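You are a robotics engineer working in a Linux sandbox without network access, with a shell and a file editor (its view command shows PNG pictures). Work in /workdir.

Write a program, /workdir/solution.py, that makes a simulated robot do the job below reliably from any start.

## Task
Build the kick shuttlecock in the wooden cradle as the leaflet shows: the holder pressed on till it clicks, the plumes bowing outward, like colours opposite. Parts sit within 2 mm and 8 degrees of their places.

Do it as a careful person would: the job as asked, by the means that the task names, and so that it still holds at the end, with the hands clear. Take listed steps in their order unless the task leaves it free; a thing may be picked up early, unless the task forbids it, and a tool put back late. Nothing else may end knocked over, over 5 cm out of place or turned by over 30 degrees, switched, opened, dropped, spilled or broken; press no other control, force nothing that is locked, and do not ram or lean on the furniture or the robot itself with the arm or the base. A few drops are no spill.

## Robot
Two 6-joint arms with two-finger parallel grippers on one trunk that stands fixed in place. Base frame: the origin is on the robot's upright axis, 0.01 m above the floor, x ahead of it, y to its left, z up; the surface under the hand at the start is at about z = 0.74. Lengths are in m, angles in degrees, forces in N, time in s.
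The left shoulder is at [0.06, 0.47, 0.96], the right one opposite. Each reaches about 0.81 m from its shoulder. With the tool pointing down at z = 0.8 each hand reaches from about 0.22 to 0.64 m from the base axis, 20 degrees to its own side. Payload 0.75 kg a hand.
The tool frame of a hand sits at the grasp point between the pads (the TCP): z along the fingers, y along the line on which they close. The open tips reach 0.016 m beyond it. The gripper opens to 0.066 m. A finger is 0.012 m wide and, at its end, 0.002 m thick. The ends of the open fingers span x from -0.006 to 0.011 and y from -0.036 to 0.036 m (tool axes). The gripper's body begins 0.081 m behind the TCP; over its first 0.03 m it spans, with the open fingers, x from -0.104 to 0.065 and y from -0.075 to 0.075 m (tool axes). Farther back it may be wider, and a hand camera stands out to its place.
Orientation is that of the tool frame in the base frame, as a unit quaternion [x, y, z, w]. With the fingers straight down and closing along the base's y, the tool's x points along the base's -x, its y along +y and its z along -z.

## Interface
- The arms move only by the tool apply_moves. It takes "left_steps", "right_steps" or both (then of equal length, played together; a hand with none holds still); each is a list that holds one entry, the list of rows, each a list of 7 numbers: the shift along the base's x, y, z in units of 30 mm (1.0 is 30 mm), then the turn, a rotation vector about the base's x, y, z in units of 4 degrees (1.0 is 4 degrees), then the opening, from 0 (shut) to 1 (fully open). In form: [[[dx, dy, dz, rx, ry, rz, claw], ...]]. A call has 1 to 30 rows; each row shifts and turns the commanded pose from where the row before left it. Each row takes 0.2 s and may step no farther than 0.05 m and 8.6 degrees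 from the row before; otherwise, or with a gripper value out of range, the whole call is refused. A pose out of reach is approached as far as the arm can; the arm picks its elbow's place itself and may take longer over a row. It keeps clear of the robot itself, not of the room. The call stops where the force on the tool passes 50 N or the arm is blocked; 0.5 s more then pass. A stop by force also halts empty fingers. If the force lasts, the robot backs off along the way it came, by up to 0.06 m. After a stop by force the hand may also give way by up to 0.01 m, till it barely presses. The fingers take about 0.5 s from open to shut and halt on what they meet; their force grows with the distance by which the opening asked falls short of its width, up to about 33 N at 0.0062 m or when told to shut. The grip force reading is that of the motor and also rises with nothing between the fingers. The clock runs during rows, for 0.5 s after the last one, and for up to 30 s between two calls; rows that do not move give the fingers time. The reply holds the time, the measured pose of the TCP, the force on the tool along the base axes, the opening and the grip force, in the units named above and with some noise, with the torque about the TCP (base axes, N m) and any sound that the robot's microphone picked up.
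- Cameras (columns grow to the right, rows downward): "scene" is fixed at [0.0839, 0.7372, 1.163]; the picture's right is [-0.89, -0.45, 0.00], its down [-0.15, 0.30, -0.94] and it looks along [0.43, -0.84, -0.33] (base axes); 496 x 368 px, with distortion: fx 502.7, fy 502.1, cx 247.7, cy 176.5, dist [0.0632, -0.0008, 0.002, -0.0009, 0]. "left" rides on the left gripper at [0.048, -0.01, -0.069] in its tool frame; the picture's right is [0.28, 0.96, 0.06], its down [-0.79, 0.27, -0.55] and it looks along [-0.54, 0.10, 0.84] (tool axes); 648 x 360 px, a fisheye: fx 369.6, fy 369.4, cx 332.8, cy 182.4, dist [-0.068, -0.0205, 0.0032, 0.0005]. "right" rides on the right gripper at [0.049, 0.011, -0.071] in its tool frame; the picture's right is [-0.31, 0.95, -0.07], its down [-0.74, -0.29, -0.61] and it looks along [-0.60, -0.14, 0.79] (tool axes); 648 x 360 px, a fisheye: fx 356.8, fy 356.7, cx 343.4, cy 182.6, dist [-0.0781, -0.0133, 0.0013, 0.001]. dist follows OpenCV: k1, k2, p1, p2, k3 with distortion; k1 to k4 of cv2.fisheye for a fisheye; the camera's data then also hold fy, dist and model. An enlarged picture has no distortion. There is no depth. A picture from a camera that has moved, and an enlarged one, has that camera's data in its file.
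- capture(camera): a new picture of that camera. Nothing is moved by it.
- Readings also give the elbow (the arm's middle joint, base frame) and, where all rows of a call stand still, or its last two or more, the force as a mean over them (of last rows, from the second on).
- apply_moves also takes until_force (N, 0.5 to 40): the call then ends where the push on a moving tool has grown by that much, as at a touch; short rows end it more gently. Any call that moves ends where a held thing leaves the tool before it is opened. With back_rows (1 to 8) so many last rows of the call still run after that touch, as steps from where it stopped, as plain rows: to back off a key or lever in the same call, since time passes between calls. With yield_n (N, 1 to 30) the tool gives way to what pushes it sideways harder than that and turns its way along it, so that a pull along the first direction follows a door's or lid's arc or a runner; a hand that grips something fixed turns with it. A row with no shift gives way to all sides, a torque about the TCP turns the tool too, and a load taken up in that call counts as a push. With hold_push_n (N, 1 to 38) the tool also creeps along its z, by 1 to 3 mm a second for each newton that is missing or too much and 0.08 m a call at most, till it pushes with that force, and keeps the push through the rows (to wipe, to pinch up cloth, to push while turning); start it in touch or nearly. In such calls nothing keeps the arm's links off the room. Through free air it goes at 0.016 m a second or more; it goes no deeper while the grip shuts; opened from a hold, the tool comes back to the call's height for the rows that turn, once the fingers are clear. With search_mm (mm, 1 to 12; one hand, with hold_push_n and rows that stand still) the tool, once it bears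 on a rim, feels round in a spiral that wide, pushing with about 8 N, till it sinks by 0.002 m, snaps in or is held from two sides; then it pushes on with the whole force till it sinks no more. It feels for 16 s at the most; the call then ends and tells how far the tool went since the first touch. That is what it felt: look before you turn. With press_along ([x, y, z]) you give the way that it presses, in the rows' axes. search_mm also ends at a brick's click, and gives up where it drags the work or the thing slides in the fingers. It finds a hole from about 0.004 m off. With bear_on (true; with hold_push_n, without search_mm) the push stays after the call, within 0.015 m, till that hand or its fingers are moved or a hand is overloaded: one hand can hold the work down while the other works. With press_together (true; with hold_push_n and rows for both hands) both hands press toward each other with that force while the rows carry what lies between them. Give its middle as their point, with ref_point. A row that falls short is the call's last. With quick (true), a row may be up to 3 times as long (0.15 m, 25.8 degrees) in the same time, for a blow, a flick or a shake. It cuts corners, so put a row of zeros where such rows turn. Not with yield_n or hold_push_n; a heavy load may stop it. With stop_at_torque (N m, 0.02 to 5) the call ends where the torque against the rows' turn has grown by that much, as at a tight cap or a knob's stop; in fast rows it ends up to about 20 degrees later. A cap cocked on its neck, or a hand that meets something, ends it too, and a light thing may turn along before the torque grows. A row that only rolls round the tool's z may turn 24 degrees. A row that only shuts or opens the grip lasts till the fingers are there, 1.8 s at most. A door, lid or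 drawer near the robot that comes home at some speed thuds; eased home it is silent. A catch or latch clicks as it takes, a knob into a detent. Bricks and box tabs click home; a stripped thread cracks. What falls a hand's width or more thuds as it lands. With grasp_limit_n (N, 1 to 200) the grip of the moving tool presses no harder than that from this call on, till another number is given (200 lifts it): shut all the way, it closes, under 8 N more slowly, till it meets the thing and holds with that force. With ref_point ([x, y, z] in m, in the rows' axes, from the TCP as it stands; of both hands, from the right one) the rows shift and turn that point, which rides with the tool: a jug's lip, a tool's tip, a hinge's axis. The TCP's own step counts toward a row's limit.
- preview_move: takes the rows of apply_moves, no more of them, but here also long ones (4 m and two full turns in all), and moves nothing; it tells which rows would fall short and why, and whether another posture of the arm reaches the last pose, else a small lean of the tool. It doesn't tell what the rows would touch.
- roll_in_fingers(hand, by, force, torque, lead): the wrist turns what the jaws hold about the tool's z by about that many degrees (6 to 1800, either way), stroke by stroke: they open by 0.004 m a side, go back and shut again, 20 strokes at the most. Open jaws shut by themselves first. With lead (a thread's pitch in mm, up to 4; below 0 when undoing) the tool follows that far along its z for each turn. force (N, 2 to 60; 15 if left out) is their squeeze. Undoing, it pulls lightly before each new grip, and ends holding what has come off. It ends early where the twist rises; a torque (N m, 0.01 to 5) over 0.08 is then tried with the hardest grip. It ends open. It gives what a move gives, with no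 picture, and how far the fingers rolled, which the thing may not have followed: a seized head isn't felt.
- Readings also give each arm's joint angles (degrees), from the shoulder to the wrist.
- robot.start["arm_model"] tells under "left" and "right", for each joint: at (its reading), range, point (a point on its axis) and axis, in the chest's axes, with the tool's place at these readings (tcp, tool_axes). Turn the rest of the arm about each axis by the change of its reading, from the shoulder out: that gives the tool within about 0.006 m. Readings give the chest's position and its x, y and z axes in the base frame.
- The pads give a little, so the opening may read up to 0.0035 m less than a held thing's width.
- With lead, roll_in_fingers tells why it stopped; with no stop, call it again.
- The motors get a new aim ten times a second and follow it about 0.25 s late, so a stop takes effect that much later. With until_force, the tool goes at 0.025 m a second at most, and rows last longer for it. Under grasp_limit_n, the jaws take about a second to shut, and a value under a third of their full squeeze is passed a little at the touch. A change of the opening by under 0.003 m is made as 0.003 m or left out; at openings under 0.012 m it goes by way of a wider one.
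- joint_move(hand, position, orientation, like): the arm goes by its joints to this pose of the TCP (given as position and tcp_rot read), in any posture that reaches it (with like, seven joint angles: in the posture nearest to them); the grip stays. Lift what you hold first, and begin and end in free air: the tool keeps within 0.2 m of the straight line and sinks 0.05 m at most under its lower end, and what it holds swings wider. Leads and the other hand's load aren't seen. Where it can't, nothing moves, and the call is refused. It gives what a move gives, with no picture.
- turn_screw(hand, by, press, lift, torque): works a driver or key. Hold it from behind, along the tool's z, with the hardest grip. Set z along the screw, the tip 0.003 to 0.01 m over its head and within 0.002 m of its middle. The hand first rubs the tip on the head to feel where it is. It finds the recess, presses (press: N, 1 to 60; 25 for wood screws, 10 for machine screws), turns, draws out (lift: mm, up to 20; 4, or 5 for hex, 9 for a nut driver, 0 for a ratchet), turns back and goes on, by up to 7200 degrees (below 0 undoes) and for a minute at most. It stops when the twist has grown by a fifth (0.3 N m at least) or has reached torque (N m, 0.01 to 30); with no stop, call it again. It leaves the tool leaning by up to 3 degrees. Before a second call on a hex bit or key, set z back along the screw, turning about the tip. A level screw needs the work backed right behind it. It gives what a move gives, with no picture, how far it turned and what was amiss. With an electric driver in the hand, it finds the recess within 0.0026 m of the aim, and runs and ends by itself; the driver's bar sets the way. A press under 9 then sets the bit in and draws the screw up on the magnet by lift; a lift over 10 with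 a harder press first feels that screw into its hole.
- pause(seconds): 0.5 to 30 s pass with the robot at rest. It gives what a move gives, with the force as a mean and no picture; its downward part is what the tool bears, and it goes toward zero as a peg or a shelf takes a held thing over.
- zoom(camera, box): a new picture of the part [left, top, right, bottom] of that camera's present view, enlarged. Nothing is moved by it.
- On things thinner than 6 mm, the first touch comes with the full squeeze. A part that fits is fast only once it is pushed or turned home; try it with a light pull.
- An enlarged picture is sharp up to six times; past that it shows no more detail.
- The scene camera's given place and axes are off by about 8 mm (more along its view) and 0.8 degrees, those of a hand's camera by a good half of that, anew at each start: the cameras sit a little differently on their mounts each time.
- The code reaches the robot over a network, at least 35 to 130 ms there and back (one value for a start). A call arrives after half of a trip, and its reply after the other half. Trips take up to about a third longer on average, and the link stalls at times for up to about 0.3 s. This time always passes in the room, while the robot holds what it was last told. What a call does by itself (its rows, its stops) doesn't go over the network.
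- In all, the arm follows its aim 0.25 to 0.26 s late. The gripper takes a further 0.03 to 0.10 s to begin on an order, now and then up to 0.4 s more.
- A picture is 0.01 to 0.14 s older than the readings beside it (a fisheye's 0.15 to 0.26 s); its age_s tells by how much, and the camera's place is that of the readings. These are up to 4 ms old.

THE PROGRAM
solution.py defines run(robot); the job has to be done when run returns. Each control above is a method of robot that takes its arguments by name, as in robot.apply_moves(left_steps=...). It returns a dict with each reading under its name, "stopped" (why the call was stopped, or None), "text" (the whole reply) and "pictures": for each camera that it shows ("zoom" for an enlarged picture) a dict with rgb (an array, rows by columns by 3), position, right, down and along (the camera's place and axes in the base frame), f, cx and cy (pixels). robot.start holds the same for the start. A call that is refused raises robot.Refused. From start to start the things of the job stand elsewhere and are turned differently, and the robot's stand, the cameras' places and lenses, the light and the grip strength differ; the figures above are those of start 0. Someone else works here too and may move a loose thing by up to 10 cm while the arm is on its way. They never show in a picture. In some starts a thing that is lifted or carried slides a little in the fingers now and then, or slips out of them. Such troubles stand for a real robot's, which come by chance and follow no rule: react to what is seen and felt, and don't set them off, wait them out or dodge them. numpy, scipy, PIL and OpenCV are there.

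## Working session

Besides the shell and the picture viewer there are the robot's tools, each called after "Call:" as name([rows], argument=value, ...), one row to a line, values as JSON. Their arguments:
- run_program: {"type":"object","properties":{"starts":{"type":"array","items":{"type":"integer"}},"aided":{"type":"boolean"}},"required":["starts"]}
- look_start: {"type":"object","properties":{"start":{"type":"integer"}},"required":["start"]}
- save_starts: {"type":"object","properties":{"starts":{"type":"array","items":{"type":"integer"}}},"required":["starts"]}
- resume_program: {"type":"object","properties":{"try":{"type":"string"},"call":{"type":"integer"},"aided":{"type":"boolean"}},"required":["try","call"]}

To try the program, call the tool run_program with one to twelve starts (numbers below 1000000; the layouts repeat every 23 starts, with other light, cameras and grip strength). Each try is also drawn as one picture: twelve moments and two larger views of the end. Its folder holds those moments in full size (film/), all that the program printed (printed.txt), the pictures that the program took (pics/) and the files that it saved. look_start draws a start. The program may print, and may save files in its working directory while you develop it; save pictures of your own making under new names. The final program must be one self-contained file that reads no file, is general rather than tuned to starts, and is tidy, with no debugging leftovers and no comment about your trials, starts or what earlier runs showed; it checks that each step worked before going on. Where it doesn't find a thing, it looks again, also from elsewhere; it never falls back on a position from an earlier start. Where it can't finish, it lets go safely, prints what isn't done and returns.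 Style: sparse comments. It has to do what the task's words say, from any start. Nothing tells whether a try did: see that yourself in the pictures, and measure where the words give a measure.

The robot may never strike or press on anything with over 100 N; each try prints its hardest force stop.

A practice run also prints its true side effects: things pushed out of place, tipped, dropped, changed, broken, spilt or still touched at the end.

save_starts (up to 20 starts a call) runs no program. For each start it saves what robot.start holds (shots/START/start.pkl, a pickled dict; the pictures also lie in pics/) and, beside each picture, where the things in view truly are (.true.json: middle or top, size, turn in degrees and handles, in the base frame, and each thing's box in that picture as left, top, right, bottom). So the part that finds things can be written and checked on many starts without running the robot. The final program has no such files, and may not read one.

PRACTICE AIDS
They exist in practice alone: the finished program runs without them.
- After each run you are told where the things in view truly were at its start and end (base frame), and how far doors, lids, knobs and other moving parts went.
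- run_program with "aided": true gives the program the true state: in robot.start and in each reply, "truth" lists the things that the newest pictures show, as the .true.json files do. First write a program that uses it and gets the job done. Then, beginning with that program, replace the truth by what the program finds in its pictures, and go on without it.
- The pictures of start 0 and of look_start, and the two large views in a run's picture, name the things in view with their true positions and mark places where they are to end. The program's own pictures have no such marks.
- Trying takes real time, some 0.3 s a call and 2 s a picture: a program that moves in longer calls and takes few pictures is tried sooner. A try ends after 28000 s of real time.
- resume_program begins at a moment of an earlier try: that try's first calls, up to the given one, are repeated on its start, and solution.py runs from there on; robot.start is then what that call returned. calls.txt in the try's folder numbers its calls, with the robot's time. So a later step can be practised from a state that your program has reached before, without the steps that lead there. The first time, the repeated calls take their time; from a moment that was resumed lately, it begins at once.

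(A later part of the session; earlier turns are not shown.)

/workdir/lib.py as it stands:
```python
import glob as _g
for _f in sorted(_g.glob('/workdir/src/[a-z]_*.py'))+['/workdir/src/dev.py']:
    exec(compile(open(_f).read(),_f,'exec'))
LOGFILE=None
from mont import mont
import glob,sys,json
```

```bash
cd /workdir; sed -n 1,300p src/h_job.py
```

```text
# ---------------------------------------------------------------- the bench

SURVEY = np.radians([
    (15, -5, 110, -10, 70, -70), (15, 5, 110, -35, 35, -50), (15, 40, 40, 30, 115, -25), (15, 25, 75, -10, 110, -10),
    (60, 45, 40, -40, 80, -10), (50, 0, 115, 40, 40, -5), (20, 15, 90, 20, 90, 10), (15, 5, 100, 10, 100, 20),
    (15, 5, 105, 35, 45, 25), (60, 15, 80, -15, 100, 30), (35, 35, 50, 10, 60, 105), (70, 30, 60, -40, 95, 145)])
SPIN = turn('z', np.arange(0, 360, 15) * DEG)


class Bench:
    """The arms, the parts and the room round them."""

    def __init__(self, robot):
        self.arms = {side: Arm(robot, side) for side in SIDES}
        self.arms['left'].other, self.arms['right'].other = self.arms['right'], self.arms['left']
        self.cradle, self.foot, self.holder = Cradle(), Foot(), Holder()
        self.washer = Disc('steel washer', 'steel', 13.76, 2, 9)
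        self.red, self.yellow = Disc('red disc', 'red', 17.65, 3, 11), Disc('yellow disc', 'yellow', 17.65, 3, 14)
        self.plumes = [Plume(vane) for vane in ('pink', 'pink', 'green', 'green')]
        self.parts = [self.cradle, self.foot, self.holder, self.red, self.yellow, *self.plumes, self.washer]
        self.order = [self.foot, self.washer, self.red, self.yellow, self.holder, *self.plumes]
        self.decoys, self.marks, self.table, self.room = [], None, 0.745, np.zeros((0, 3))
        self.postures, self.rng = SURVEY, np.random.default_rng(0)

    def known(self):
        return [p for p in self.parts if p.T is not None] + self.decoys

    def loose(self):
        return [p for p in self.order if p.T is not None and p.seat is None and not p.hand]

    def seated(self):
        return [p for p in self.order if p.seat is not None]

    def where(self, part):
        return self.arms[part.hand].T @ part.T if part.hand else part.T

    def skin(self, part):
        return apply(self.where(part), part.shape.skin * part.scale)

    def seats(self, part):
        """What a part goes on, and its free seats there."""
        if part is self.foot:
            return self.cradle, shifted(SPIN, 12 * part.mm * UP)
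        if part not in self.plumes:
            return self.foot, shifted(SPIN[::6 if part is self.holder else 1], part.level * part.mm * UP)
        seats = pose(SOCKETS[:, :3, :3], (SOCKETS[:, :3, 3] - part.entry * UP) * part.mm)[part.vane == 'pink'::2]
        taken = [p.seat for p in self.seated() if p is not part]
        return self.holder, np.array([T for T in seats if not any(np.allclose(T, other) for other in taken)])

    def seat_of(self, part):
        """The seat in which a part sits, or None."""
        base, seats = self.seats(part)
        for seat, miss in zip(seats, between(seats, inv(base.T) @ part.T)):
            if max(norm(miss[:2]), abs(miss[2])) < 2 * MM and norm(miss[3:6 if part in self.plumes else 5]) < part.lean * DEG:
                return seat
        return None

    def displaced(self, views):
        """The parts, from the top of the stack down, that the views do not show in their seats."""
        seated, out = self.seated(), []
        doubts = {p: SEATED if p in self.plumes else FIRM / 3 for p in seated}
        fit({self.cradle: FIXED, **doubts}, showing(views, self.foot.T[:3, 3] + 0.04 * UP), 3 * MM, self.known(), 1.5 * MM)
        log('  stack', snap('stack', showing(views, self.foot.T[:3, 3] + 0.04 * UP)[::-1]))  # dev
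        for part in seated[::-1]:
            log('   ', part.name, part.match, part.seen, between(part.seat, inv(self.seats(part)[0].T) @ part.T) / MD)  # dev
            if part.belied(FAIR) or self.seat_of(part) is None:
                out.append(part)
            elif part not in self.plumes:
                break
        return out

    def survey(self):
        """Looks over the work area with both hands, each time from other places, and maps what is there."""
        views, postures = [], self.postures
        self.postures = SURVEY + self.rng.normal(0, [5, 2, 2, 6, 5, 10], SURVEY.shape) * DEG
        for arm in self.arms.values():
            self.go(arm.other, PARK)
            self.spread(arm, OPEN)
            for q in postures[self.space(arm).clearance(postures) > 0.9 * AMPLE]:
                if strain(arm.chain, q) < HOPELESS:
                    self.go(arm, q)
                    views.append(arm.zoom(np.array([0, -0.1, 1]), 0.6))
        if self.marks is None:
            self.marks = calibrate(list(self.arms.values()), views)
        for part in self.displaced(views) if self.seated() else ():
            part.seat = None
        self.recognise(views)
        self.room = room_points(height_map(views, self.table, [p for p in self.parts if p.T is not None]), self.table, self.marks)
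        colour_map.cache_clear()
        keep_views(self, views)  # dev

    def recognise(self, views):
        """Finds the cradle and each loose part in these views."""
        first = self.cradle.T is None
        for part in self.parts[not first:]:
            twins = [p for p in self.parts if p.name == part.name and p.seat is None]
            if part in twins[:1]:
                others = [p for p in self.known() if p not in twins]
                hints = [T for p in twins for T in (p.T, *p.aims) if T is not None]
                count = len(twins) + (2 - len(self.decoys[:2])) * (part is self.washer)
                found = part.search(views, self.table - (0.02 if part is self.cradle else 0.004), others, hints, count, first)
                for twin in twins:
                    twin.T = None
                for twin, body in zip(twins, self.washers(found) if part is self.washer else found):
                    twin.T, twin.scale = part.upright(body.T), body.scale
            if self.cradle.T is None:
                raise Trouble('the cradle is not to be seen')
            self.table = self.cradle.T[2, 3]
        if first:
            known = [p for p in self.parts if p.T is not None]
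            scale = np.median([p.scale for p in known])
            for part in self.parts:
                part.scale = scale
            for part in known:
                fit({part: freedom(part.T)}, showing(views, part.T[:3, 3]), 2 * MM, known)
            yaw = np.arctan2(self.cradle.T[1, 0], self.cradle.T[0, 0])
            self.cradle.T = self.cradle.T @ turn('z', wrap(yaw, np.pi / 2) - yaw)
            self.table = self.cradle.T[2, 3]

    def washers(self, found):
        """The washer lies beside the coloured discs; steel discs that lie beside each other belong to another kit."""
        def beside(body, others):
            return sum(norm(o.T[:3, 3] - body.T[:3, 3]) < 0.082 for o in others if o is not body and o.T is not None)

        steel = [b for b in found if b.match > SURE] + self.decoys
        merit = {b: b.match - GOOD + beside(b, (self.red, self.yellow)) / 5 - beside(b, steel) / 2 for b in found}
        best = [b for b in sorted(found, key=merit.get) if merit[b] > 0 and b.match > 0.5][-1:]
        self.decoys = [b for b in steel if b not in best]
        return best

    def space(self, arm, part=None, beside=None, opening=None):
        """The room of an arm as things stand or, given a part, for pinching that; beside stands for the other arm."""
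        points, load = [self.room], None
        for body in self.known():
            if body is not part and body.hand == arm.side:
                load = apply(body.T, thinned(body.shape.skin * body.scale, 5 * MM))
            elif body is not part:
                points.append(self.skin(body))
        if beside is not None or not part:
            points.append(arm_points(arm.other, arm.other.q) if beside is None else beside)
        narrow = round(part.opening - STROKE if part else arm.gap, 3)
        wide = max(opening or narrow + STROKE * bool(part), narrow)
        return Space(arm, self.table, np.concatenate(points), hand_shape(wide, wide - narrow), load)

    def cramped(self, arm, opening=None):
        return self.space(arm, opening=opening).clearance(arm.q[None])[0] < AMPLE / 2

    def go(self, arm, q):
        if np.isnan(q).any():
            raise Trouble(f'a pose is out of the {arm.side} arm\'s reach')
        if np.abs(q - arm.q).max() > 2 * DEG:
            arm.follow(self.space(arm).path(q), 0.7)

    def spread(self, arm, opening):
        if opening > arm.opening and self.cramped(arm, opening):
            self.go(arm, PARK)
        arm.grip(opening)

    def watch(self, part, point, rival, poses, nearest):
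        """Puts the free hand's camera where it sees a held part at the first of these tool poses, clear of all of them."""
        arm = self.arms[part.hand]
        postures = [q for q in (arm.q, *arm.chain.ik(np.array(poses))) if not np.isnan(q).any()]
        screens = [Body(hand_shape(round(arm.gap, 3)), poses[0])] + [p for p in self.plumes if p.seat is not None]
        heights = np.linspace(0, 1, 12) ** 2 * 2 * part.shape.middle[2] / MM
        marks = np.r_[apply(poses[0] @ part.T, [part.axis_at(h)[:3, 3] for h in heights]), point + square(12, 0) * MM]
        room = cKDTree(self.room)

        def hides(eye):
            hidden = room.query(np.linspace(marks, eye, 40), distance_upper_bound=4 * MM)[0].min(0) < 1
            for body in screens:
                local = apply(inv(body.T), np.r_[marks, [eye]]) / body.scale
                hidden |= body.shape.crossed(local[:-1], local[-1], 2.5 * MM).any(1)
            return hidden

        self.spread(arm.other, OPEN)
        space = self.space(arm.other, beside=np.concatenate([arm_points(arm, q) for q in postures]))
        self.go(arm.other, space.viewpoint(point, rival, hides, nearest))


# ---------------------------------------------------------------- handling the parts

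HOVER = 0.024


class Lost(Trouble):
    def __init__(self, part):
        super().__init__(f'the {part.name} is not where it was expected')


class Handler(Bench):
    def prospects(self, part, seats):
        """For each arm and grasp, the cost of getting the part from there into one of the seats."""
        G, awkward = grasps(part).held, grasps(part).held_cost
        handover = handover_cost(part, G, G)
        best = direct = {arm: awkward + self.seating(arm, part, seats[:, None] @ G).min(0) for arm in self.arms.values()}
        for _ in range(3):
            best = {arm: np.minimum(direct[arm], awkward + (handover + best[arm.other]).min(1)) for arm in direct}
        log('  direct', np.array([d.min() for d in direct.values()]))  # dev
        return best

    def seating(self, arm, part, poses, beside=None):
        """The cost of putting a part in, for each tool pose at which it would be in its seat."""
        return self.space(arm, part, beside).cost(shifted(poses, part.rest * part.mm * UP), HOVER + (part.entry - part.rest) * part.mm)

    def best_pick(self, part, prospects):
        """The cost, arm, grasp and opening of the best way to pick a part up."""
        best = HOPELESS, None, None, None
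        for askew in part.skews:
            for arm, onward in prospects.items():
                if onward.min() + abs(askew) / 8 < best[0]:
                    g = grasps(part, askew) if askew else grasps(part)
                    cost = g.first_cost + (onward - g.held_cost)[g.becomes]
                    able = cost < best[0]
                    if able.any():
                        cost[able] += self.space(arm, part, opening=g.opening).cost(part.T @ g.first[able], 0.04, 0.022)
                    if cost.min() < best[0]:
                        best = cost.min(), arm, g.first[cost.argmin()], g.opening
        return best

    def look_at(self, arm, body):
        return arm.look(apply(self.where(body), body.shape.middle), body.shape.radius + 12 * MM)

    def close_on(self, arm, part, grasp):
        """From a little way off, brings the open fingers round a part by sight and shuts them."""
        body = Body(part.shape, self.where(part), part.scale)
        others = [p for p in self.known() if p is not part]
        tips = np.concatenate(hand_shape(arm.opening).pieces)
        for spread, reach, back, within in ((NEAR, 5, 16, 1.5), (FIRM, 2, 5, 1), (FIRM, 2, 0, 0.6), (FIRM, 2, 0, 0.8)):
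            view = self.look_at(arm, body)
            fit({body: spread}, [view], reach * MM, others, 0.01 * MM)
            log('  close', part.name, body.match, round(body.seen), between(self.where(part), body.T) / MD, snap('close', [view]))  # dev
            if body.belied(FAIR if spread is NEAR else FAINT):
                raise Lost(part)
            goal = backed(body.T @ grasp, back * MM)
            goal = shifted(goal, max(self.table + 0.2 * MM - apply(goal, tips)[:, 2].min(), 0) * UP)
            arm.settle(goal, PINCH, within * MM, 5)
        part.T, part.hand = inv(arm.T) @ body.T, arm.side
        part.T = part.pinched()
        arm.grip(0, part.squeeze)

    def refit(self, part, views, reach, wobble, starts, stack=()):
        """Fits a part and the stack to the views; where the part matches badly, it is tried from other starts too."""
        doubts = {part: HELD if part.hand else SEATED, **{p: FIXED if p is self.cradle else FIRM for p in stack}}
        first, best, choice = {p: p.T for p in doubts}, -1, None
        for k, T in enumerate([part.T, *starts]):
            for p in doubts:
                p.T = T if p is part else first[p]
            fit(doubts, views, (10 + k % 2 * 10) * MM if k else reach, self.known(), wobble)
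            if part.merit > best:
                best, choice = part.merit + 0.05, {p: (p.T, p.match, p.seen) for p in doubts}
            if choice[part][1] > SURE - k / 300:
                break
        for p in doubts:
            p.T, p.match, p.seen = choice[p]
        log('  refit', part.name, part.match, round(part.seen), k, np.array([p.match for p in stack]), np.ravel([v.shift / MM for v in views]).round(1), snap(part.name, views, doubts if k else None, wobble))  # dev

    def check_hold(self, part, watched=False):
        """Finds how a part lies in the fingers, from more sides while that is not clear."""
        arm, expected = self.arms[part.hand], part.T
        views = [self.look_at(a, part) for a in (arm, arm.other)[:1 + watched]]
        while part.fills(arm.gap):
            self.refit(part, views, 5 * MM, np.array([0.01, 1.5, 1.5])[:len(views)] * MM, part.slips((1, 30, 120)[len(views) - 1]))
            log('  hold', arm.gap / MM, between(expected, part.T) / MD, 'pinch', part.pivot / MM)  # dev
            if part.merit > (GOOD, 0.47, FAINT)[len(views) - 1] and part.match > FAIR:
                return
            if len(views) == 3:
                break
            part.T = expected
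            self.watch(part, self.skin(part).mean(0), views[-1].T[:3, 3], [arm.T], 0.14)
            views.append(self.look_at(arm.other, part))
        raise Lost(part)

    def pick(self, part, cost, arm, grasp, opening):
        if cost >= HOPELESS:
            raise Trouble(f'no hand can take the {part.name} to its place')
        log('pick', part.name, arm.side, cost, opening, apply(grasp, PINCH) / MM, (part.T @ grasp)[:3, 2], arm.chain.ik(part.T @ grasp) / DEG)  # dev
        self.go(arm.other, PARK)
        self.spread(arm, opening)
        self.go(arm, arm.chain.ik(short_of(part.T @ grasp)))
        self.close_on(arm, part, grasp)
        arm.glide(shifted(arm.T, 0.035 * UP))
        self.check_hold(part)

    def takings(self, part, onward):
        """The cost of each grasp for the other hand while this one holds the part."""
        G, hand = grasps(part).held, hand_shape(part.opening)
        cost = onward + handover_cost(part, inv(part.T)[None], G)[0]
        likely, rest = np.split(np.argsort(cost), [120])
        cost[rest], relative = np.inf, part.T @ G[likely]
        cost[likely] += tightness(np.minimum(*(hand_clearance(T, hand, hand.points) for T in (relative, inv(relative)))))
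        return cost

    def meeting(self, part, grasp):
        """A posture for the holding arm in which the other can take the part with this grasp."""
        giver = self.arms[part.hand]
        places = self.rng.uniform((0.3, -0.2, 0.1), (0.5, 0.2, 0.3), (8000, 3)) + self.table * UP
        given = pose(Rotation.random(8000, self.rng).as_matrix(), places)
        q, p = (arm.chain.ik(np.array([T, backed(T, 0.05)])) for arm, T in ((giver, given), (giver.other, given @ part.T @ grasp)))
```

```bash
cd /workdir; sed -n 301,600p src/h_job.py
```

```text
        cost = strain(giver.chain, q).max(0) + strain(giver.other.chain, p).max(0) + 3 * (places[:, 2] - self.table)
        cost += np.exp((0.32 - places[:, 0]) / 0.04) + np.exp(2 - norm(places - self.cradle.T[:3, 3] - 0.1 * UP) / 0.05)
        for k in np.argsort(cost)[:np.sum(cost < HOPELESS)][:150]:
            if self.space(giver, beside=arm_points(giver.other, p[0, k], False)).clearance(q[:, k]).min() > 0.9 * AMPLE:
                if self.space(giver.other, part, arm_points(giver, q[0, k], False)).clearance(p[:, k]).min() > 0.9 * AMPLE:
                    log('handover', cost[k], q[0, k] / DEG, p[0, k] / DEG, places[k], apply(grasp, PINCH) / MM)  # dev
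                    return q[0, k]
        raise Trouble(f'there is no room to hand the {part.name} over')

    def hand_over(self, part, grasp):
        """Passes a part to the other hand, unless that sees it lie otherwise than was planned for."""
        giver, posture = self.arms[part.hand], self.meeting(part, grasp)
        taker, planned = giver.other, part.T @ grasp
        self.go(taker, PARK)
        taker.grip(part.opening)
        self.go(giver, posture)
        self.go(taker, taker.chain.ik(backed(giver.T @ planned, 0.05)))
        self.check_hold(part, True)
        change = between(planned, part.T @ grasp)
        if norm(change[:3]) < 12 * MM and norm(change[3:]) < 10 * DEG:
            self.go(taker, taker.chain.ik(backed(giver.T @ planned, 0.05)))
            self.close_on(taker, part, grasp)
            giver.grip(part.opening)
            giver.glide(backed(giver.T, 0.045))
            self.check_hold(part, True)

    def regrasp(self, part, seats, prospects):
        """Hands a part to and fro until it can go into one of the seats; gives that seat's number."""
        for _ in range(6):
            arm = self.arms[part.hand]
            direct = self.seating(arm, part, seats @ inv(part.T))
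            taken = self.takings(part, prospects[arm.other])
            log('  direct or taken', direct.min(), taken.min())  # dev
            if direct.min() < min(taken.min() + 0.5, HOPELESS):
                return direct.argmin()
            if taken.min() < HOPELESS:
                self.hand_over(part, grasps(part).held[taken.argmin()])
        raise Trouble(f'no grasp gets the {part.name} into its place')

    def put_down(self, part):
        """Lays a held part on a free spot of the table, as flat as the grasp allows."""
        arm = self.arms[part.hand]
        self.go(arm.other, PARK)
        space = self.space(arm, part)
        spots = box(np.arange(0.35, 0.6, 0.03), np.arange(-0.3, 0.31, 0.03), [self.table])
        spots = spots[abs(norm((spots - arm.chain.shoulder)[:, :2]) - 0.48) < 0.14]
        room = np.minimum(cKDTree(space.points[:, :2]).query(spots[:, :2])[0], part.shape.radius + 0.04)
        spot, heading, lean = grid(np.argsort(-room)[:6], np.arange(0, 360, 20) * DEG, np.arange(-50, 51, 10) * DEG)
        T = pose(p=spots[spot]) @ turn('z', heading) @ turn('y', np.pi + lean) @ pose(p=-apply(part.T, part.shape.middle))
        solid = np.r_[apply(part.T, part.shape.skin * part.scale), space.corners]
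        height = self.table + 1.5 * MM - apply(T, solid)[..., 2].min(1)
        T = shifted(T, np.outer(height, UP))
        cost = space.cost(T, 0.04) + 300 * (height - height.min()) + 60 * (room.max() - room[spot])
        log('put down', part.name, cost.min(), T[cost.argmin(), :3, 2:].T.ravel(), height[cost.argmin()], room.max())  # dev
        if cost.min() > HOPELESS:
            raise Trouble(f'there is no room to put the {part.name} down')
        self.go(arm, arm.chain.ik(shifted(T[cost.argmin()], 0.04 * UP)))
        arm.settle(T[cost.argmin()], PINCH, 2 * MM, 3)
        part.T, part.hand = self.where(part), None
        arm.grip(part.opening + STROKE)
        arm.glide(short_of(arm.T))

    def free_hands(self, keep):
        """Gets the hands clear of things; a part that is still held is looked at anew if keep is set, else put down."""
        held = {self.arms[p.hand]: p for p in self.parts if p.hand}
        for arm in sorted(self.arms.values(), key=held.__contains__):
            if arm in held and not held[arm].fills(arm.gap):
                part = held.pop(arm)
                part.T = part.hand = None
            if arm not in held and not arm.opening:
                arm.grip(round(max(arm.gap, 3 * MM) + STROKE, 3))
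            if self.cramped(arm):
                arm.glide(shifted(arm.T, 0.03 * UP) if arm in held else short_of(arm.T))
        for arm, part in held.items():
            if keep:
                self.check_hold(part)
            else:
                self.put_down(part)


# ---------------------------------------------------------------- the job

PATIENCE = 10


class Job(Handler):
    def due(self):
        """The like parts of the first step that is not done."""
        rest = [p for p in self.order if p.seat is None]
        return [p for p in rest if p.name == rest[0].name]

    def measure(self, part, base, seat, reach, earlier=()):
        """Fits a part and the stack to a picture from each hand; gives its offset from the seat, and the pictures."""
        middle = (self.where(part)[:3, 3] + apply(base.T, seat[:3, 3])) / 2 + min(part.shape.middle[2], 0.04) * UP
        views = [arm.look(middle, min(part.shape.radius + 0.03, 0.075)) for arm in self.arms.values()]
        stack = [self.cradle] + [p for p in self.seated() if p in (self.foot, self.yellow, self.holder)]
        self.refit(part, [*earlier, *views], reach, 1.5 * MM, part.slips(20) if part.hand else part.aims, stack)
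        if part.match < FAIR or part.hand and not part.fills(self.arms[part.hand].gap):
            raise Lost(part)
        if base.belied(FAINT):
            raise Lost(base)
        miss = between(seat, inv(base.T) @ self.where(part))
        log('    off', miss / MD, *([self.arms[part.hand].wrench[:3], part.pivot / MM] if part.hand else []))  # dev
        return miss, {view.side: view for view in views}

    def insert(self, part, base, seat):
        """Brings a held part down to where it is let go or pressed, while the other hand watches."""
        arm, entry, rest = self.arms[part.hand], part.entry * part.mm, part.rest * part.mm
        mouth = apply(base.T, seat[:3, 3] + entry * UP)

        def goal(height):
            return base.T @ shifted(seat, height * UP) @ inv(part.T)

        def new_view(rival, earlier=()):
            self.watch(part, mouth, rival, [goal(entry), goal(rest), backed(goal(rest), 0.045), goal(entry + HOVER)], 0.085)
            return self.measure(part, base, seat, 5 * MM, earlier)[1][arm.other.side]

        def step(height, within, tries, earlier=()):
            target = goal(height)
            if height < entry:
                target = shifted(arm.T, apply(target, part.T[:3, 3]) - self.where(part)[:3, 3])
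            elif self.seating(arm, part, goal(0), arm_points(arm.other, arm.other.q)) > 2 * planned + 4:
                raise Trouble(f'the {part.name} has turned in the fingers')
            arm.settle(target, part.T[:3, 3], np.array(within) * MM, tries)
            return self.measure(part, base, seat, 1.5 * MM, earlier)

        def lined_up(side):
            miss = step(rest if rest > entry else entry + 2.5 * MM, (0.45, 0.45, 1), 6, [side])[0]
            return norm(miss[:2]) < 0.6 * MM and miss[2] < entry + 4 * MM

        def enters():
            for _ in range(2):
                miss = step(entry - 4 * MM, (1, 1, 1.5), 1)[0]
                if miss[2] < entry - min(entry / 5, 2 * MM) and norm(miss[:2]) < 2.2 * MM:
                    return True
                if norm(miss[:2]) > 1.5 * MM:
                    break
            return norm(miss[:2]) < 0.8 * MM and part is self.holder

        planned = self.seating(arm, part, goal(0))
        hover = shifted(goal(entry + HOVER), base.T[:3, :2] @ (2.5 * seat[:2, 3]))
        self.go(arm.other, PARK)
        self.go(arm, arm.chain.ik(hover))
        new_view(apply(goal(entry), arm.mount[:3, 3]))
        log('insert', part.name, arm.side, planned, arm.q / DEG, arm.other.q / DEG)  # dev
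        for _ in range(4):
            side = step(entry + 8 * MM, (2, 2, 3), 4)[1][arm.other.side]
            new_view(side.T[:3, 3], [side])
            if any(lined_up(side) for _ in range(4)) and (rest > entry or enters()):
                break
        else:
            raise Trouble(f'the {part.name} does not go in')
        if part in self.plumes:
            arm.glide(shifted(arm.T, apply(goal(0), part.T[:3, 3]) - self.where(part)[:3, 3]))

    def release(self, part, base, seat):
        """Lets go of a part and draws back; the holder is first pressed till it clicks, the foot if it lies on the ring."""
        arm, point = self.arms[part.hand], part.T[:3, 3]

        def height():
            part.T = part.aims[0]
            return self.measure(part, base, seat, 3 * MM)[0][2]

        part.T, part.hand = self.where(part), None
        for force in (16, 24, 32, 40) if part is self.holder else ():
            if 'snap' not in arm.heard:
                arm.press(point, force)
        arm.grip(part.opening)
        for force in (22, 32) if part is self.foot else ():
            if height() < 1.2 * MM:
                break
            arm.grip(0)
            arm.press(point, force)
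            arm.grip(part.opening)
        arm.glide(backed(arm.T, 0.045))
        height()

    def in_the_way(self):
        """The loose parts that lie where the shuttlecock is built."""
        return [p for p in self.loose() if norm(self.skin(p)[:, :2] - self.cradle.T[:2, 3]).min() < 21 * p.mm]

    def set_aside(self, part):
        self.pick(part, *self.best_pick(part, {arm: grasps(part).held_cost for arm in self.arms.values()}))
        self.put_down(part)
        self.survey()

    def mount(self, choices):
        """Puts one of these like parts in its place; the far socket is filled before the near one."""
        base, seats = self.seats(choices[0])
        seats = seats[seats[:, 0, 3] > seats[:, 0, 3].max() - MM]
        part = max(choices, key=lambda p: bool(p.hand))
        prospects = self.prospects(part, base.T @ seats)
        if not part.hand:
            choices = [p for p in choices if p in self.in_the_way()] or choices
            picks = {p: self.best_pick(p, prospects) for p in choices if p.T is not None}
            if not picks:
                raise Trouble(f'the {part.name} is not to be seen')
            part = min(picks, key=lambda p: picks[p][0])
            self.pick(part, *picks[part])
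        seat = seats[self.regrasp(part, base.T @ seats, prospects)]
        checkpoint(self, 'held ' + part.name)  # dev
        part.aims, self.arms[part.hand].heard = base.T @ seat @ pose(rot(np.radians(part.wobbles))), ''
        self.insert(part, base, seat)
        self.release(part, base, seat)
        if self.seat_of(part) is None:
            raise Trouble(f'the {part.name} is not in its place')

    def tick_off(self):
        """Notes which of the parts that are due have been seen in their seats."""
        for part in set(self.due()) & set(self.loose()):
            if part not in self.plumes:
                yaw = angle_about(part.T[:3, 2], part.T[:3, 0], self.cradle.T[:3, 0])
                part.T = part.T @ turn('z', yaw if part.shape.round else yaw - wrap(yaw, np.pi / 2))
            part.seat = self.seat_of(part)
            checkpoint(self, 'done ' + part.name) if part.seat is not None else 0  # dev

    def build(self, keep):
        """Takes stock, goes through the leaflet's steps from the first that is not done, and takes stock again."""
        self.free_hands(keep)
        if not any(p.hand for p in self.parts):
            if not DEV.pop('known', False):  # dev
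              self.survey()  # dedent
            self.tick_off()
            for part in self.order:
                if part in self.in_the_way() and part not in self.due():
                    self.set_aside(part)
        if self.due():
            while self.due():
                self.mount(self.due())
                self.tick_off()
            self.survey()
            self.tick_off()
        for part in self.due():
            raise Trouble(f'the {part.name} has not stayed in its place')

    def withdraw(self):
        self.free_hands(False)
        for arm in self.arms.values():
            self.go(arm, PARK)
            arm.grip(OPEN)


def run(robot):
    job, failures = Job(robot), Counter()
    job = dev_job(robot)  # dev

    def works(action, *arguments):
        try:
            action(*arguments)
        except (Trouble, robot.Refused, ValueError) as trouble:
            print('Trouble:', trouble)
            log('TROUBLE', trouble, where_raised())  # dev
            for arm in job.arms.values():
                arm.failures.append(arm.T)
            return False
        return True

    while not works(job.build, failures[len(job.seated())] % 3 > 0):
        failures[len(job.seated())] += 1
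        if max(failures.values()) == PATIENCE:
            break
    if not any(works(job.withdraw) for _ in range(4)):
        print('Not done: the hands are not clear.')
    missing = [p.name for p in job.order if p.seat is None]
    print('Not done: ' + ', '.join(missing) if missing else 'The shuttlecock is built.')
```

```bash
cd /workdir; cat src/b_arm.py
```

```text
# ---------------------------------------------------------------- arms and their cameras

OPEN = 0.066
MOVE_NOISE = np.repeat([0.33 * MM, 0.15 * DEG], 3)
STIFFNESS = np.array([200, 235, 290, 43, 56, 10])
# Bend of each joint for each metre that the upper arm and forearm reach out, and for a level hand.
SAG = np.array([(0, 0, 0), (2.5, 2.1, 0.31), (0, 1.45, 0.1), (0, 0, 0.55), (0, 0, 0.42), (0, 0, 0)]) * DEG


class View:
    """An undistorted picture; T is the camera's pose (x right, y down, z along the view)."""

    def __init__(self, picture, arm, q):
        self.rgb, self.f = picture['rgb'], picture['f']
        self.centre = np.array([picture['cx'], picture['cy']])
        self.size = np.array(self.rgb.shape[1::-1])
        self.shift = np.zeros(3)
        self.number = new_picture()  # dev
        self.side = arm.side
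        self.joints = {arm.side: q, arm.other.side: arm.other.q}
        self.gaps = {a.side: a.gap for a in (arm, arm.other)}
        self.locate(arm)

    def locate(self, arm):
        self.tools = {a.side: a.chain.fk(self.joints[a.side]) for a in (arm, arm.other)}
        self.T, self.white = self.tools[arm.side] @ arm.mount, arm.white

    @cached_property
    def image(self):
        return cv2.GaussianBlur(np.float32(self.rgb / self.white), (0, 0), 0.6)

    @cached_property
    def clear(self):
        """1 where the picture shows the room, 0 where a hand is in the way."""
        uv = np.transpose(grid(*(np.arange(3.5, n, 8) for n in self.size)))
        hidden = self.behind_hands(self.T[:3, 3] + self.ray(uv)).reshape(len(np.arange(3.5, self.size[0], 8)), -1).T
        return cv2.resize(cv2.erode(np.float32(~hidden), None), tuple(self.size))

    def project(self, points):
        local = (np.asarray(points) - self.T[:3, 3] - self.shift) @ self.T[:3, :3]
        return self.f * local[..., :2] / np.maximum(local[..., 2:], 1e-4) + self.centre

    def ray(self, uv):
        xy = (np.asarray(uv) - self.centre) / self.f
        return unit(np.concatenate([xy, np.ones_like(xy[..., :1])], axis=-1)) @ self.T[:3, :3].T

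    def behind_hands(self, points):
        hidden = np.zeros(len(points), bool)
        for side, T in self.tools.items():
            crossed = hand_shape(self.gaps[side]).crossed(apply(inv(T), points), apply(inv(T), self.T[:3, 3]), 0.6 * MM)
            hidden |= crossed[:, :FINGER_PIECES if side == self.side else None].any(1)
        return hidden


class Arm:
    """One arm: its calibration, its last readings and the pose it was last told."""

    def __init__(self, robot, side):
        self.robot, self.side, self.other = robot, side, None
        self.nominal = Chain(robot.start, side)
        self.lens = robot.start['pictures'][side]
        self.given_mount = inv(self.nominal.tool) @ self.picture_pose(self.lens)
        self.correct(np.zeros(18))
        self.white = np.full(3, 210.0)
        self.opening, self.heard, self.failures = OPEN, '', []
        self.read(robot.start)
        self.anchor(0)
        self.adrift = np.zeros(6, bool)

    def correct(self, error):
        """Sets the errors of the joints' zeros, of the arm's base and of the camera's mount."""
        self.error = error
        self.chain = Chain(self.robot.start, self.side, error[:6], error[6:12])
        self.mount = nudged(self.given_mount, error[12:])

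    @staticmethod
    def picture_pose(picture):
        axes = np.transpose([picture['right'], picture['down'], picture['along']])
        return pose(rot(rotvec(axes)), picture['position'])

    def read(self, reply):
        T = pose(Rotation.from_quat(reply[self.side + '_tcp_rot']).as_matrix(), reply[self.side + '_position'])
        q = np.radians(reply[self.side + '_joint angles'])[Chain.USED]
        weight = np.repeat([20.0, 1.0], 3)
        J = self.nominal.jacobian(q) * weight[:, None]
        self.q = q + np.linalg.solve(J.T @ J + np.eye(6), J.T @ (weight * between(self.nominal.fk(q), T)))
        self.gap = reply[self.side + '_finger_gap']
        self.wrench = np.r_[reply[self.side + '_contact_force'], reply[self.side + '_torque']]

    @property
    def T(self):
        return self.chain.fk(self.q)

    def sag(self, q):
        """How far the arm's own weight bends each joint."""
        shoulder, elbow, wrist = self.nominal.links(q)
        levers = SAG @ [elbow - shoulder, wrist - elbow, self.nominal.fk(q)[:3, 2]]
        return dot(np.cross(UP, levers), self.nominal.jacobian(q)[3:].T)

    def slack(self, q):
        """Half of each joint's dead band, which grows with its load."""
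        out = norm((self.nominal.links(q)[2] - self.nominal.shoulder)[:2])
        return np.array([0.28, 0.25 + 1.7 * out ** 2, 0.42, 0.12, 0.09, 0.26]) * DEG

    @property
    def aim(self):
        return self.nominal.refine(self.command, self.q)

    @property
    def lead(self):
        """How far each joint's aim is ahead of it."""
        return self.aim + self.sag(self.q) - self.q

    def anchor(self, lead):
        """Works out the commanded pose, which the robot does not tell."""
        self.command = self.nominal.fk(self.q - self.sag(self.q) + lead)
        self.forget_bands()

    def forget_bands(self):
        slack = self.slack(self.q)
        self.band = np.outer([-1, 1], slack)
        self.doubt = np.kron(np.ones((2, 2)), np.eye(6) * (0.1 * DEG) ** 2) + np.kron(2 * np.eye(2) - 1, np.diag(slack / 5) ** 2)

    def play(self, poses, **options):
        """Sends the commanded pose through these poses, one row each."""
        before, aim, command = self.q, self.aim, self.command
        for first in range(0, len(poses), 30):
            rows, told = [], self.command
            for T in poses[first:first + 30]:
                step = between(told, T)
                step = np.r_[step[:3].round(4), (step[3:] / DEG).round(1) * DEG]
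                told = nudged(told, step)
                rows.append(np.r_[step[:3] / 0.03, step[3:] / (4 * DEG), self.opening / OPEN].tolist())
            reply = self.robot.apply_moves(**{self.side + '_steps': [rows]}, **options)
            self.read(reply)
            self.command, self.heard = told, self.heard + str(reply.get('heard') or '')
            note(reply, self)  # dev
            if reply['stopped'] or 'out of reach' in reply['text'] or np.abs(self.lead).max() > 12 * DEG:
                self.anchor(-self.wrench @ self.nominal.jacobian(self.q) / STIFFNESS * [0.5, 1, 1, 0, 0, 0])
                self.adrift[:] = True
                raise Trouble(f'the {self.side} arm was stopped: {reply["stopped"] or "out of reach"}')
        record(self, before, aim, len(poses))  # dev
        self.learn_bands(self.q - before, self.aim - aim, norm(between(command, self.command)[3:]) > 0.05 * DEG)
        return reply

    def learn_bands(self, moved, told, turned):
        """Kalman step: a joint that has just moved rests at the edge of its dead band."""
        if np.abs(moved).max() > 25 * DEG:
            self.forget_bands()
        noise = inv(self.nominal.jacobian(self.q)) * MOVE_NOISE
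        drift = turned * 2 * noise[:, 3:] @ noise[:, 3:].T + np.eye(6) * (0.01 * DEG + 0.005 * norm(moved)) ** 2
        self.doubt = self.doubt + np.kron(np.ones((2, 2)), drift)
        lead, way = self.lead, np.sign(moved) * (np.abs(moved) > 0.09 * DEG) * (moved * told > 0)
        side, joint = np.nonzero([(way < 0) | (way == 0) & (lead < self.band[0]), (way > 0) | (way == 0) & (lead > self.band[1])])
        k = 6 * side + joint
        spread = self.doubt[np.ix_(k, k)] + noise[joint, :3] @ noise[joint, :3].T + np.eye(len(k)) * (0.04 * DEG) ** 2
        gain = self.doubt[:, k] @ inv(spread)
        self.band = self.band + (gain @ (lead[joint] - self.band[side, joint])).reshape(2, 6)
        self.doubt = self.doubt - gain @ self.doubt[k]

    def follow(self, path, pace=1.0):
        """Goes through these joint positions; pace is the share of the longest row."""
        aims = [self.aim]
        for last, q in zip([self.q, *path], path):
            aims.append(q - self.sag(q) + np.clip((q - last) / DEG, -1, 1) * self.slack(q))
        fine = self.nominal.fk(np.concatenate([np.linspace(a, b, 200) for a, b in zip(aims, aims[1:])]))
        steps = between(fine[:-1], fine[1:])
        length = np.r_[0, np.cumsum(np.maximum(norm(steps[:, :3]) / 0.04, norm(steps[:, 3:]) / (6.5 * DEG)))]
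        marks = np.linspace(0, length[-1], int(length[-1] / pace) + 2)[1:-1]
        self.play(list(fine[np.searchsorted(length, marks)]) + [fine[-1]] * 3)
        known = self.adrift & (np.abs(q - last) > 3 * DEG)
        if known.any():
            self.anchor(np.where(known, np.sign(q - last) * self.slack(q), self.lead))
            self.adrift &= ~known

    def glide(self, goal, row=4 * MM, **options):
        """A straight move in which each joint is told to lead by its dead band."""
        step = between(self.T, goal)
        count = int(max(norm(step[:3]) / row, norm(step[3:]) / (2 * DEG))) + 1
        path = [self.q]
        for T in nudged(self.T, np.outer(np.r_[1:count + 1, count] / count, step)):
            path.append(self.chain.refine(T, path[-1]))
        if np.abs(np.diff(path, axis=0)).max() > 20 * DEG:
            raise Trouble(f'a straight way is out of the {self.side} arm\'s reach')
        need = path[-1] - self.q
        lead = np.select([need < -0.1 * DEG, need > 0.1 * DEG], self.band, self.lead)
        return self.play([self.nominal.fk(q - self.sag(q) + lead) for q in path], **options)

    def creep(self, point, miss, within):
        """A small move of a point of the tool: the pure shift with the least expected error."""
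        rng = np.random.default_rng(0)
        J = self.chain.jacobian(self.q)
        effect = J[:3] - skew(self.T[:3, :3] @ point) @ J[3:]
        told = inv(self.nominal.jacobian(self.aim))[:, :3]
        luck = rng.multivariate_normal(np.zeros(12), self.doubt, 16, check_valid='ignore').reshape(-1, 2, 6)
        luck += rng.normal(0, MOVE_NOISE[:3], (16, 1, 3)) @ told.T
        room = self.band - self.lead + np.r_[luck, -luck]
        best = np.zeros((1, 3))
        for spread in np.geomspace(norm(miss) + 4 * MM, 0.15 * MM, 5):
            shifts = np.r_[best, np.resize(best, (600, 3)) + rng.normal(0, spread, (600, 3))].round(4)
            shifts = shifts[norm(shifts) > 0.6 * MM]
            change = (shifts @ told.T)[:, None]
            errors = ((change - np.clip(change, room[:, 0], room[:, 1])) @ effect.T - miss) / within
            cost = np.sum(errors.var(1) + 4 * errors.mean(1) ** 2, axis=1)
            best = shifts[np.argsort(cost)[:20]]
        self.play([shifted(self.command, best[0])] * 2)

    def settle(self, goal, point, within, tries=8):
        """Brings a point of the tool to where the goal pose has it; within is the tolerance on each axis."""
        for _ in range(tries):
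            miss = apply(goal, point) - apply(self.T, point)
            if norm(miss) > 9 * MM or norm(between(self.T, goal)[3:]) > 2.5 * DEG:
                self.glide(goal)
            elif norm(miss / within) > 1:
                self.creep(point, miss, within)
            else:
                break
        return apply(goal, point) - apply(self.T, point)

    def grip(self, opening, force=200):
        if abs(opening - self.opening) > MM or not opening:
            self.opening = opening
            self.play([self.command] * 3, grasp_limit_n=force)

    def press(self, point, force):
        """Pushes down at a point of the tool by winding up the soft joints."""
        J = self.chain.jacobian(self.q)
        bend = (J[:3] - skew(self.T[:3, :3] @ point) @ J[3:]).T @ (-force * UP) / STIFFNESS
        poses = list(self.nominal.fk(np.linspace(self.aim, self.aim + bend, int(force / 2) + 2)))
        bands = self.band, self.doubt
        self.play(poses + poses[-1:] * 2)
        log('  pressed', force, self.wrench[:3], self.T[:3, 3] / MM)  # dev
        self.play(poses[:0:-2] + poses[:1] * 2)
        self.band, self.doubt = bands

    def zoom(self, direction, half_angle):
        """Enlarged picture round a direction given in the camera's axes."""
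        lens = self.lens
        theta = np.arccos(unit(direction)[2])
        radius = theta * (1 + np.polyval(np.r_[lens['dist'][::-1], 0], theta ** 2))
        middle = unit(direction[:2]) * radius * lens['f'] + [lens['cx'], lens['cy']]
        size = lens['rgb'].shape[1::-1]
        half = max(half_angle * lens['f'], 30)
        middle = np.clip(middle, 0, size)
        box = np.r_[np.clip(middle - half, 0, size), np.clip(middle + half, 0, size)]
        picture = self.robot.zoom(camera=self.side, box=[int(round(x)) for x in box])['pictures']['zoom']
        return View(picture, self, self.nominal.refine(self.picture_pose(picture) @ inv(self.given_mount), self.q))

    def look(self, point, radius):
        local = apply(inv(self.T @ self.mount), point)
        return self.zoom(local, np.arctan(radius / norm(local)))


# ---------------------------------------------------------------- self-calibration

def skew(v):
    return np.cross(np.eye(3), v[..., None, :])


def nearest_point(origins, rays):
    across = np.eye(3) - rays[:, :, None] * rays[:, None, :]
    return np.linalg.solve(across.sum(0) + 1e-9 * np.eye(3), np.einsum('nij,nj->i', across, origins))


def feature_tracks(views):
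    """Lists of (view number, pixel) that show one and the same point of the room."""
    sift, matcher = cv2.SIFT_create(1500, contrastThreshold=0.02), cv2.BFMatcher()
    greys = [cv2.cvtColor(v.rgb, cv2.COLOR_RGB2GRAY) for v in views]
    features = []
    for view, grey in zip(views, greys):
        brightest = np.percentile([g for v, g in zip(views, greys) if v.side == view.side], 80, axis=0)
        room = cv2.erode(np.uint8(brightest > 0.55 * np.median(brightest)), np.ones((15, 15)))
        keys, codes = sift.detectAndCompute(grey, room)
        keep = [i for i, k in enumerate(keys) if k.size < 12]
        codes = codes[keep]
        features.append((np.array([keys[i].pt for i in keep]) - 0.25, np.sqrt(codes / codes.sum(1, keepdims=True))))
    parent = {}

    def root(node):
        while parent.setdefault(node, node) != node:
            node = parent[node]
        return node

    for i, (uv_i, codes_i) in enumerate(features):
        for j, (uv_j, codes_j) in enumerate(features[:i]):
            pairs = np.array([(a.queryIdx, a.trainIdx) for a, b in matcher.knnMatch(codes_i, codes_j, k=2)
                              if a.distance < 0.75 * b.distance])
            if len(pairs) < 16:
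                continue
            a = (uv_i[pairs[:, 0]] - views[i].centre) / views[i].f
            b = (uv_j[pairs[:, 1]] - views[j].centre) / views[j].f
            _, good = cv2.findEssentialMat(a, b, np.eye(3), cv2.RANSAC, 0.999, 1 / views[i].f)
            if good is not None and good.sum() >= 14:
                for m, n in pairs[good.ravel() > 0]:
                    parent[root((i, m))] = root((j, n))
    tracks = {}
    for node in list(parent):
        tracks.setdefault(root(node), []).append((node[0], features[node[0]][0][node[1]]))
    return [t for t in tracks.values() if len({i for i, _ in t}) == len(t) >= 3]


def camera_poses(arms, views):
    """Where the arms' models put the views, and how that changes with the arms' errors."""
    model, slope = np.zeros((len(views), 4, 4)), np.zeros((len(views), 6, 2, 18))
    for k, arm in enumerate(arms):
        own = [i for i, v in enumerate(views) if v.side == arm.side]
        q, error = np.array([views[i].joints[arm.side] for i in own]), arm.error
        model[own] = arm.chain.fk(q) @ arm.mount
        for j, step in enumerate(1e-6 * np.eye(18)):
            arm.correct(error + step)
            slope[own, :, k, j] = between(model[own], arm.chain.fk(q) @ arm.mount) / 1e-6
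        arm.correct(error)
    return model, slope.reshape(-1, 36)


def calibrate(arms, views):
    """Bundle adjustment for the arms' errors; gives the points of the room that it used."""
    points, seen = [], []
    for track in feature_tracks(views):
        origins = np.array([views[i].T[:3, 3] for i, _ in track])
        rays = np.array([views[i].ray(uv) for i, uv in track])
        point = nearest_point(origins, rays)
        if dot(unit(point - origins), rays).min() > np.cos(0.12) and 0.1 < norm(point - origins).min() < 1.2:
            seen += [(i, len(points), *((uv - views[i].centre) / views[i].f)) for i, uv in track]
            points.append(point)
    if len(points) < 60:
        raise Trouble('too few features in the pictures to calibrate the arms')
    points, seen = np.array(points), np.array(seen)
    cam, pt, xy = seen[:, 0].astype(int), seen[:, 1].astype(int), seen[:, 2:]
    gain = np.array([v.f for v in views])[cam] / 0.3
    poses, n = np.array([v.T for v in views]), len(views)
    tie = np.tile(np.repeat([1 / (0.35 * MM), 1 / (0.045 * DEG)], 3), n)
    prior = np.tile(1 / np.repeat([0.8 * DEG, 2.5 * DEG, 3 * MM, 0.25 * DEG, 4 * MM, 0.4 * DEG], 3), 2)
    for step in range(30):
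        R, offset = poses[cam, :3, :3], points[pt] - poses[cam, :3, 3]
        local = np.einsum('nji,nj->ni', R, offset)
        miss = (local[:, :2] / local[:, 2:] - xy) * gain[:, None]
        weight = 1 / np.hypot(1, norm(miss) / max(1.5, 60 * 0.75 ** step))
        P = np.concatenate([np.tile(np.eye(2), (len(cam), 1, 1)), -(local[:, :2] / local[:, 2:])[..., None]], axis=2)
        P = P @ np.swapaxes(R, 1, 2) * (gain * weight / local[:, 2])[:, None, None]
        columns = np.c_[36 + 6 * cam[:, None] + np.arange(6), 36 + 6 * n + 3 * pt[:, None] + np.arange(3)]
        J = sparse.csr_matrix((np.concatenate([-P, P @ skew(offset), P], axis=2).ravel(),
                               (np.repeat(np.arange(2 * len(cam)), 9), np.repeat(columns, 2, axis=0).ravel())))
        model, slope = camera_poses(arms, views)
        K = np.diag(np.r_[prior, tie])
        K[36:, :36] = -tie[:, None] * slope
        off = np.r_[prior * np.ravel([arm.error for arm in arms]), tie * between(model, poses).ravel()]
        H = J.T @ J + sparse.block_diag([K.T @ K, sparse.identity(points.size) * 10])
        change = -spsolve(H.tocsc(), J.T @ (miss * weight[:, None]).ravel() + np.r_[K.T @ off, np.zeros(points.size)])
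        for arm, part in zip(arms, change[:36].reshape(2, 18)):
            arm.correct(arm.error + part)
        poses = nudged(poses, change[36:36 + 6 * n].reshape(n, 6))
        points = points + change[36 + 6 * n:].reshape(-1, 3)
    for arm in arms:
        own = [v for v in views if v.side == arm.side]
        pixels = np.concatenate([cv2.blur(v.rgb, (4, 4))[::4, ::4].reshape(-1, 3) for v in own]).astype(float)
        paleness = pixels[:, :2].mean(1) + pixels.min(1)
        arm.white = np.median(pixels[paleness >= np.percentile(paleness, 96)], axis=0)
        for view in own:
            view.locate(arm)
        log(arm.side, arm.error / np.repeat([DEG, DEG, MM, DEG, MM, DEG], 3), arm.white)  # dev
    log('calib', len(points), np.median(norm(miss)), off[36:].reshape(-1, 6).std(0))  # dev
    for view, T in zip(views, poses):
        view.T = T
    if np.median(norm(miss)) > 2:
        for arm in arms:
            arm.correct(np.zeros(18))
        raise Trouble('the calibration of the arms does not fit the pictures')
    return points[np.bincount(pt, norm(miss) < 2) >= 3]
```

```bash
cd /workdir; cat t34.py; cat cu.py; dmesg 2>/dev/null | tail -5; cat /sys/fs/cgroup/memory.max /sys/fs/cgroup/memory.peak /sys/fs/cgroup/memory.events 2>/dev/null; df -h /workdir | tail -1; du -sh runs
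```

```text
exec(open('cu.py').read())
LOGFILE='/tmp/t17.log'
for n in sys.argv[1:]:
    L,arms,V=load(n);t=time.time();log('====',n);w=world(n)
    b=Bench(arms[0].robot);b.marks=L['pts'];b.recognise(V)
    d=[min(norm(p.T[:3,3]-o.T[:3,3]) for o in w.parts if o.name==p.name)/MM if p.T is not None else -1 for p in b.parts]
    print(n,f'{time.time()-t:.0f}s {b.cradle.scale-w.cradle.scale:.3f}',np.round(d,1),[round(p.match*100) for p in b.parts],len(b.decoys),round(wrap(between(w.holder.T,b.holder.T)[5],np.pi/2)/DEG),flush=True);colour_map.cache_clear()
exec(open('lib.py').read())
class R: pass
def mkarms(start):
    r=R();r.start=start;arms=[Arm(r,s) for s in SIDES];arms[0].other,arms[1].other=arms[1],arms[0];return arms
def load(n):
    L=pickle.load(open(f'sv/c{n}.pkl','rb'));arms=mkarms(L['start'])
    for a in arms: a.correct(L['err'][a.side]);a.white=L['white'][a.side]
    return L,arms,[unpack(d) for d in L['views']]
def upgrade(v,arms):
    v.shift=np.zeros(2);v.joints={s:np.radians([0,-10,90,0,90,0]) for s in SIDES};v.joints[v.side]=v.reading;v.gaps={s:OPEN for s in SIDES};v.locate(arms[SIDES.index(v.side)])
def close0():
    S,arms,_=load(0)
    C=[unpack(d) for d in pickle.load(open('runs/012_start0/log.pkl','rb'))['close']]
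    for v in C: upgrade(v,arms)
    for i in range(15,45):
        v=C[i];v.joints['right']=C[i//3*3+2].reading;v.gaps['right']=v.toolgap;v.locate(arms[SIDES.index(v.side)])
    return arms,C,S
def world(n,robot=None,cls=None):
    W=pickle.load(open(f'/workdir/sv/w{n}.pkl','rb'))
    if robot is None: robot=R();robot.start=W['start']
    b=(cls or Job)(robot);restore(b,W);return b
def zooms(run): return sorted([f for f in glob.glob(f'runs/{run}/pics/*_zoom.png') if '/000_' not in f],key=lambda f:int(f.split('/')[-1].split('_')[0]))
def ckjob(run,n=None):
    f=f'runs/{run}/ck{n}.pkl' if n else sorted(glob.glob(f'runs/{run}/ck*.pkl'),key=lambda f:int(f.split('ck')[-1][:-4]))[-1]
    return load_checkpoint(f,R())
def snapped(run,k,job=None):
    job=job or ckjob(run);S=pickle.load(open(f'runs/{run}/s{k:03d}.pkl','rb'));Z=zooms(run);V=[]
    for d in S['views']:
        v=View.__new__(View);v.__dict__.update(d);f=min(Z[d['number']:d['number']+2],key=lambda f:(lambda J:abs(J['f']-d['f'])+1000*norm(J['position']-(job.arms[d['side']].nominal.fk(d['joints'][d['side']])@job.arms[d['side']].given_mount)[:3,3]))(json.load(open(f[:-3]+'json'))));v.rgb=cv2.imread(f)[...,::-1].copy();V.append(v)
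    for p,d in zip(job.parts,S['parts']): p.__dict__.update(d)
    for s,a in job.arms.items(): a.q,a.gap=V[-1].joints[s],V[-1].gaps[s]
    return job,V,S['before']
def picview(job,f,side,gap=None):
    J=json.load(open(f[:-3]+'json'));J['rgb']=cv2.imread(f)[...,::-1].copy();a=job.arms[side]
    a.q=a.nominal.ik(a.picture_pose(J)@inv(a.given_mount));a.q=a.nominal.refine(a.picture_pose(J)@inv(a.given_mount),a.q)
    if gap is not None: a.gap=gap
    return View(J,a,a.q)
def show(tiles,c=4):
    while len(tiles)%c: tiles.append(tiles[0]*0)
    cv2.imwrite('/tmp/m.png',np.vstack([np.hstack(tiles[i:i+c]) for i in range(0,len(tiles),c)])[...,::-1])
/dev/vda        252G  7.2G   74G   9% /
5.1G	runs
```

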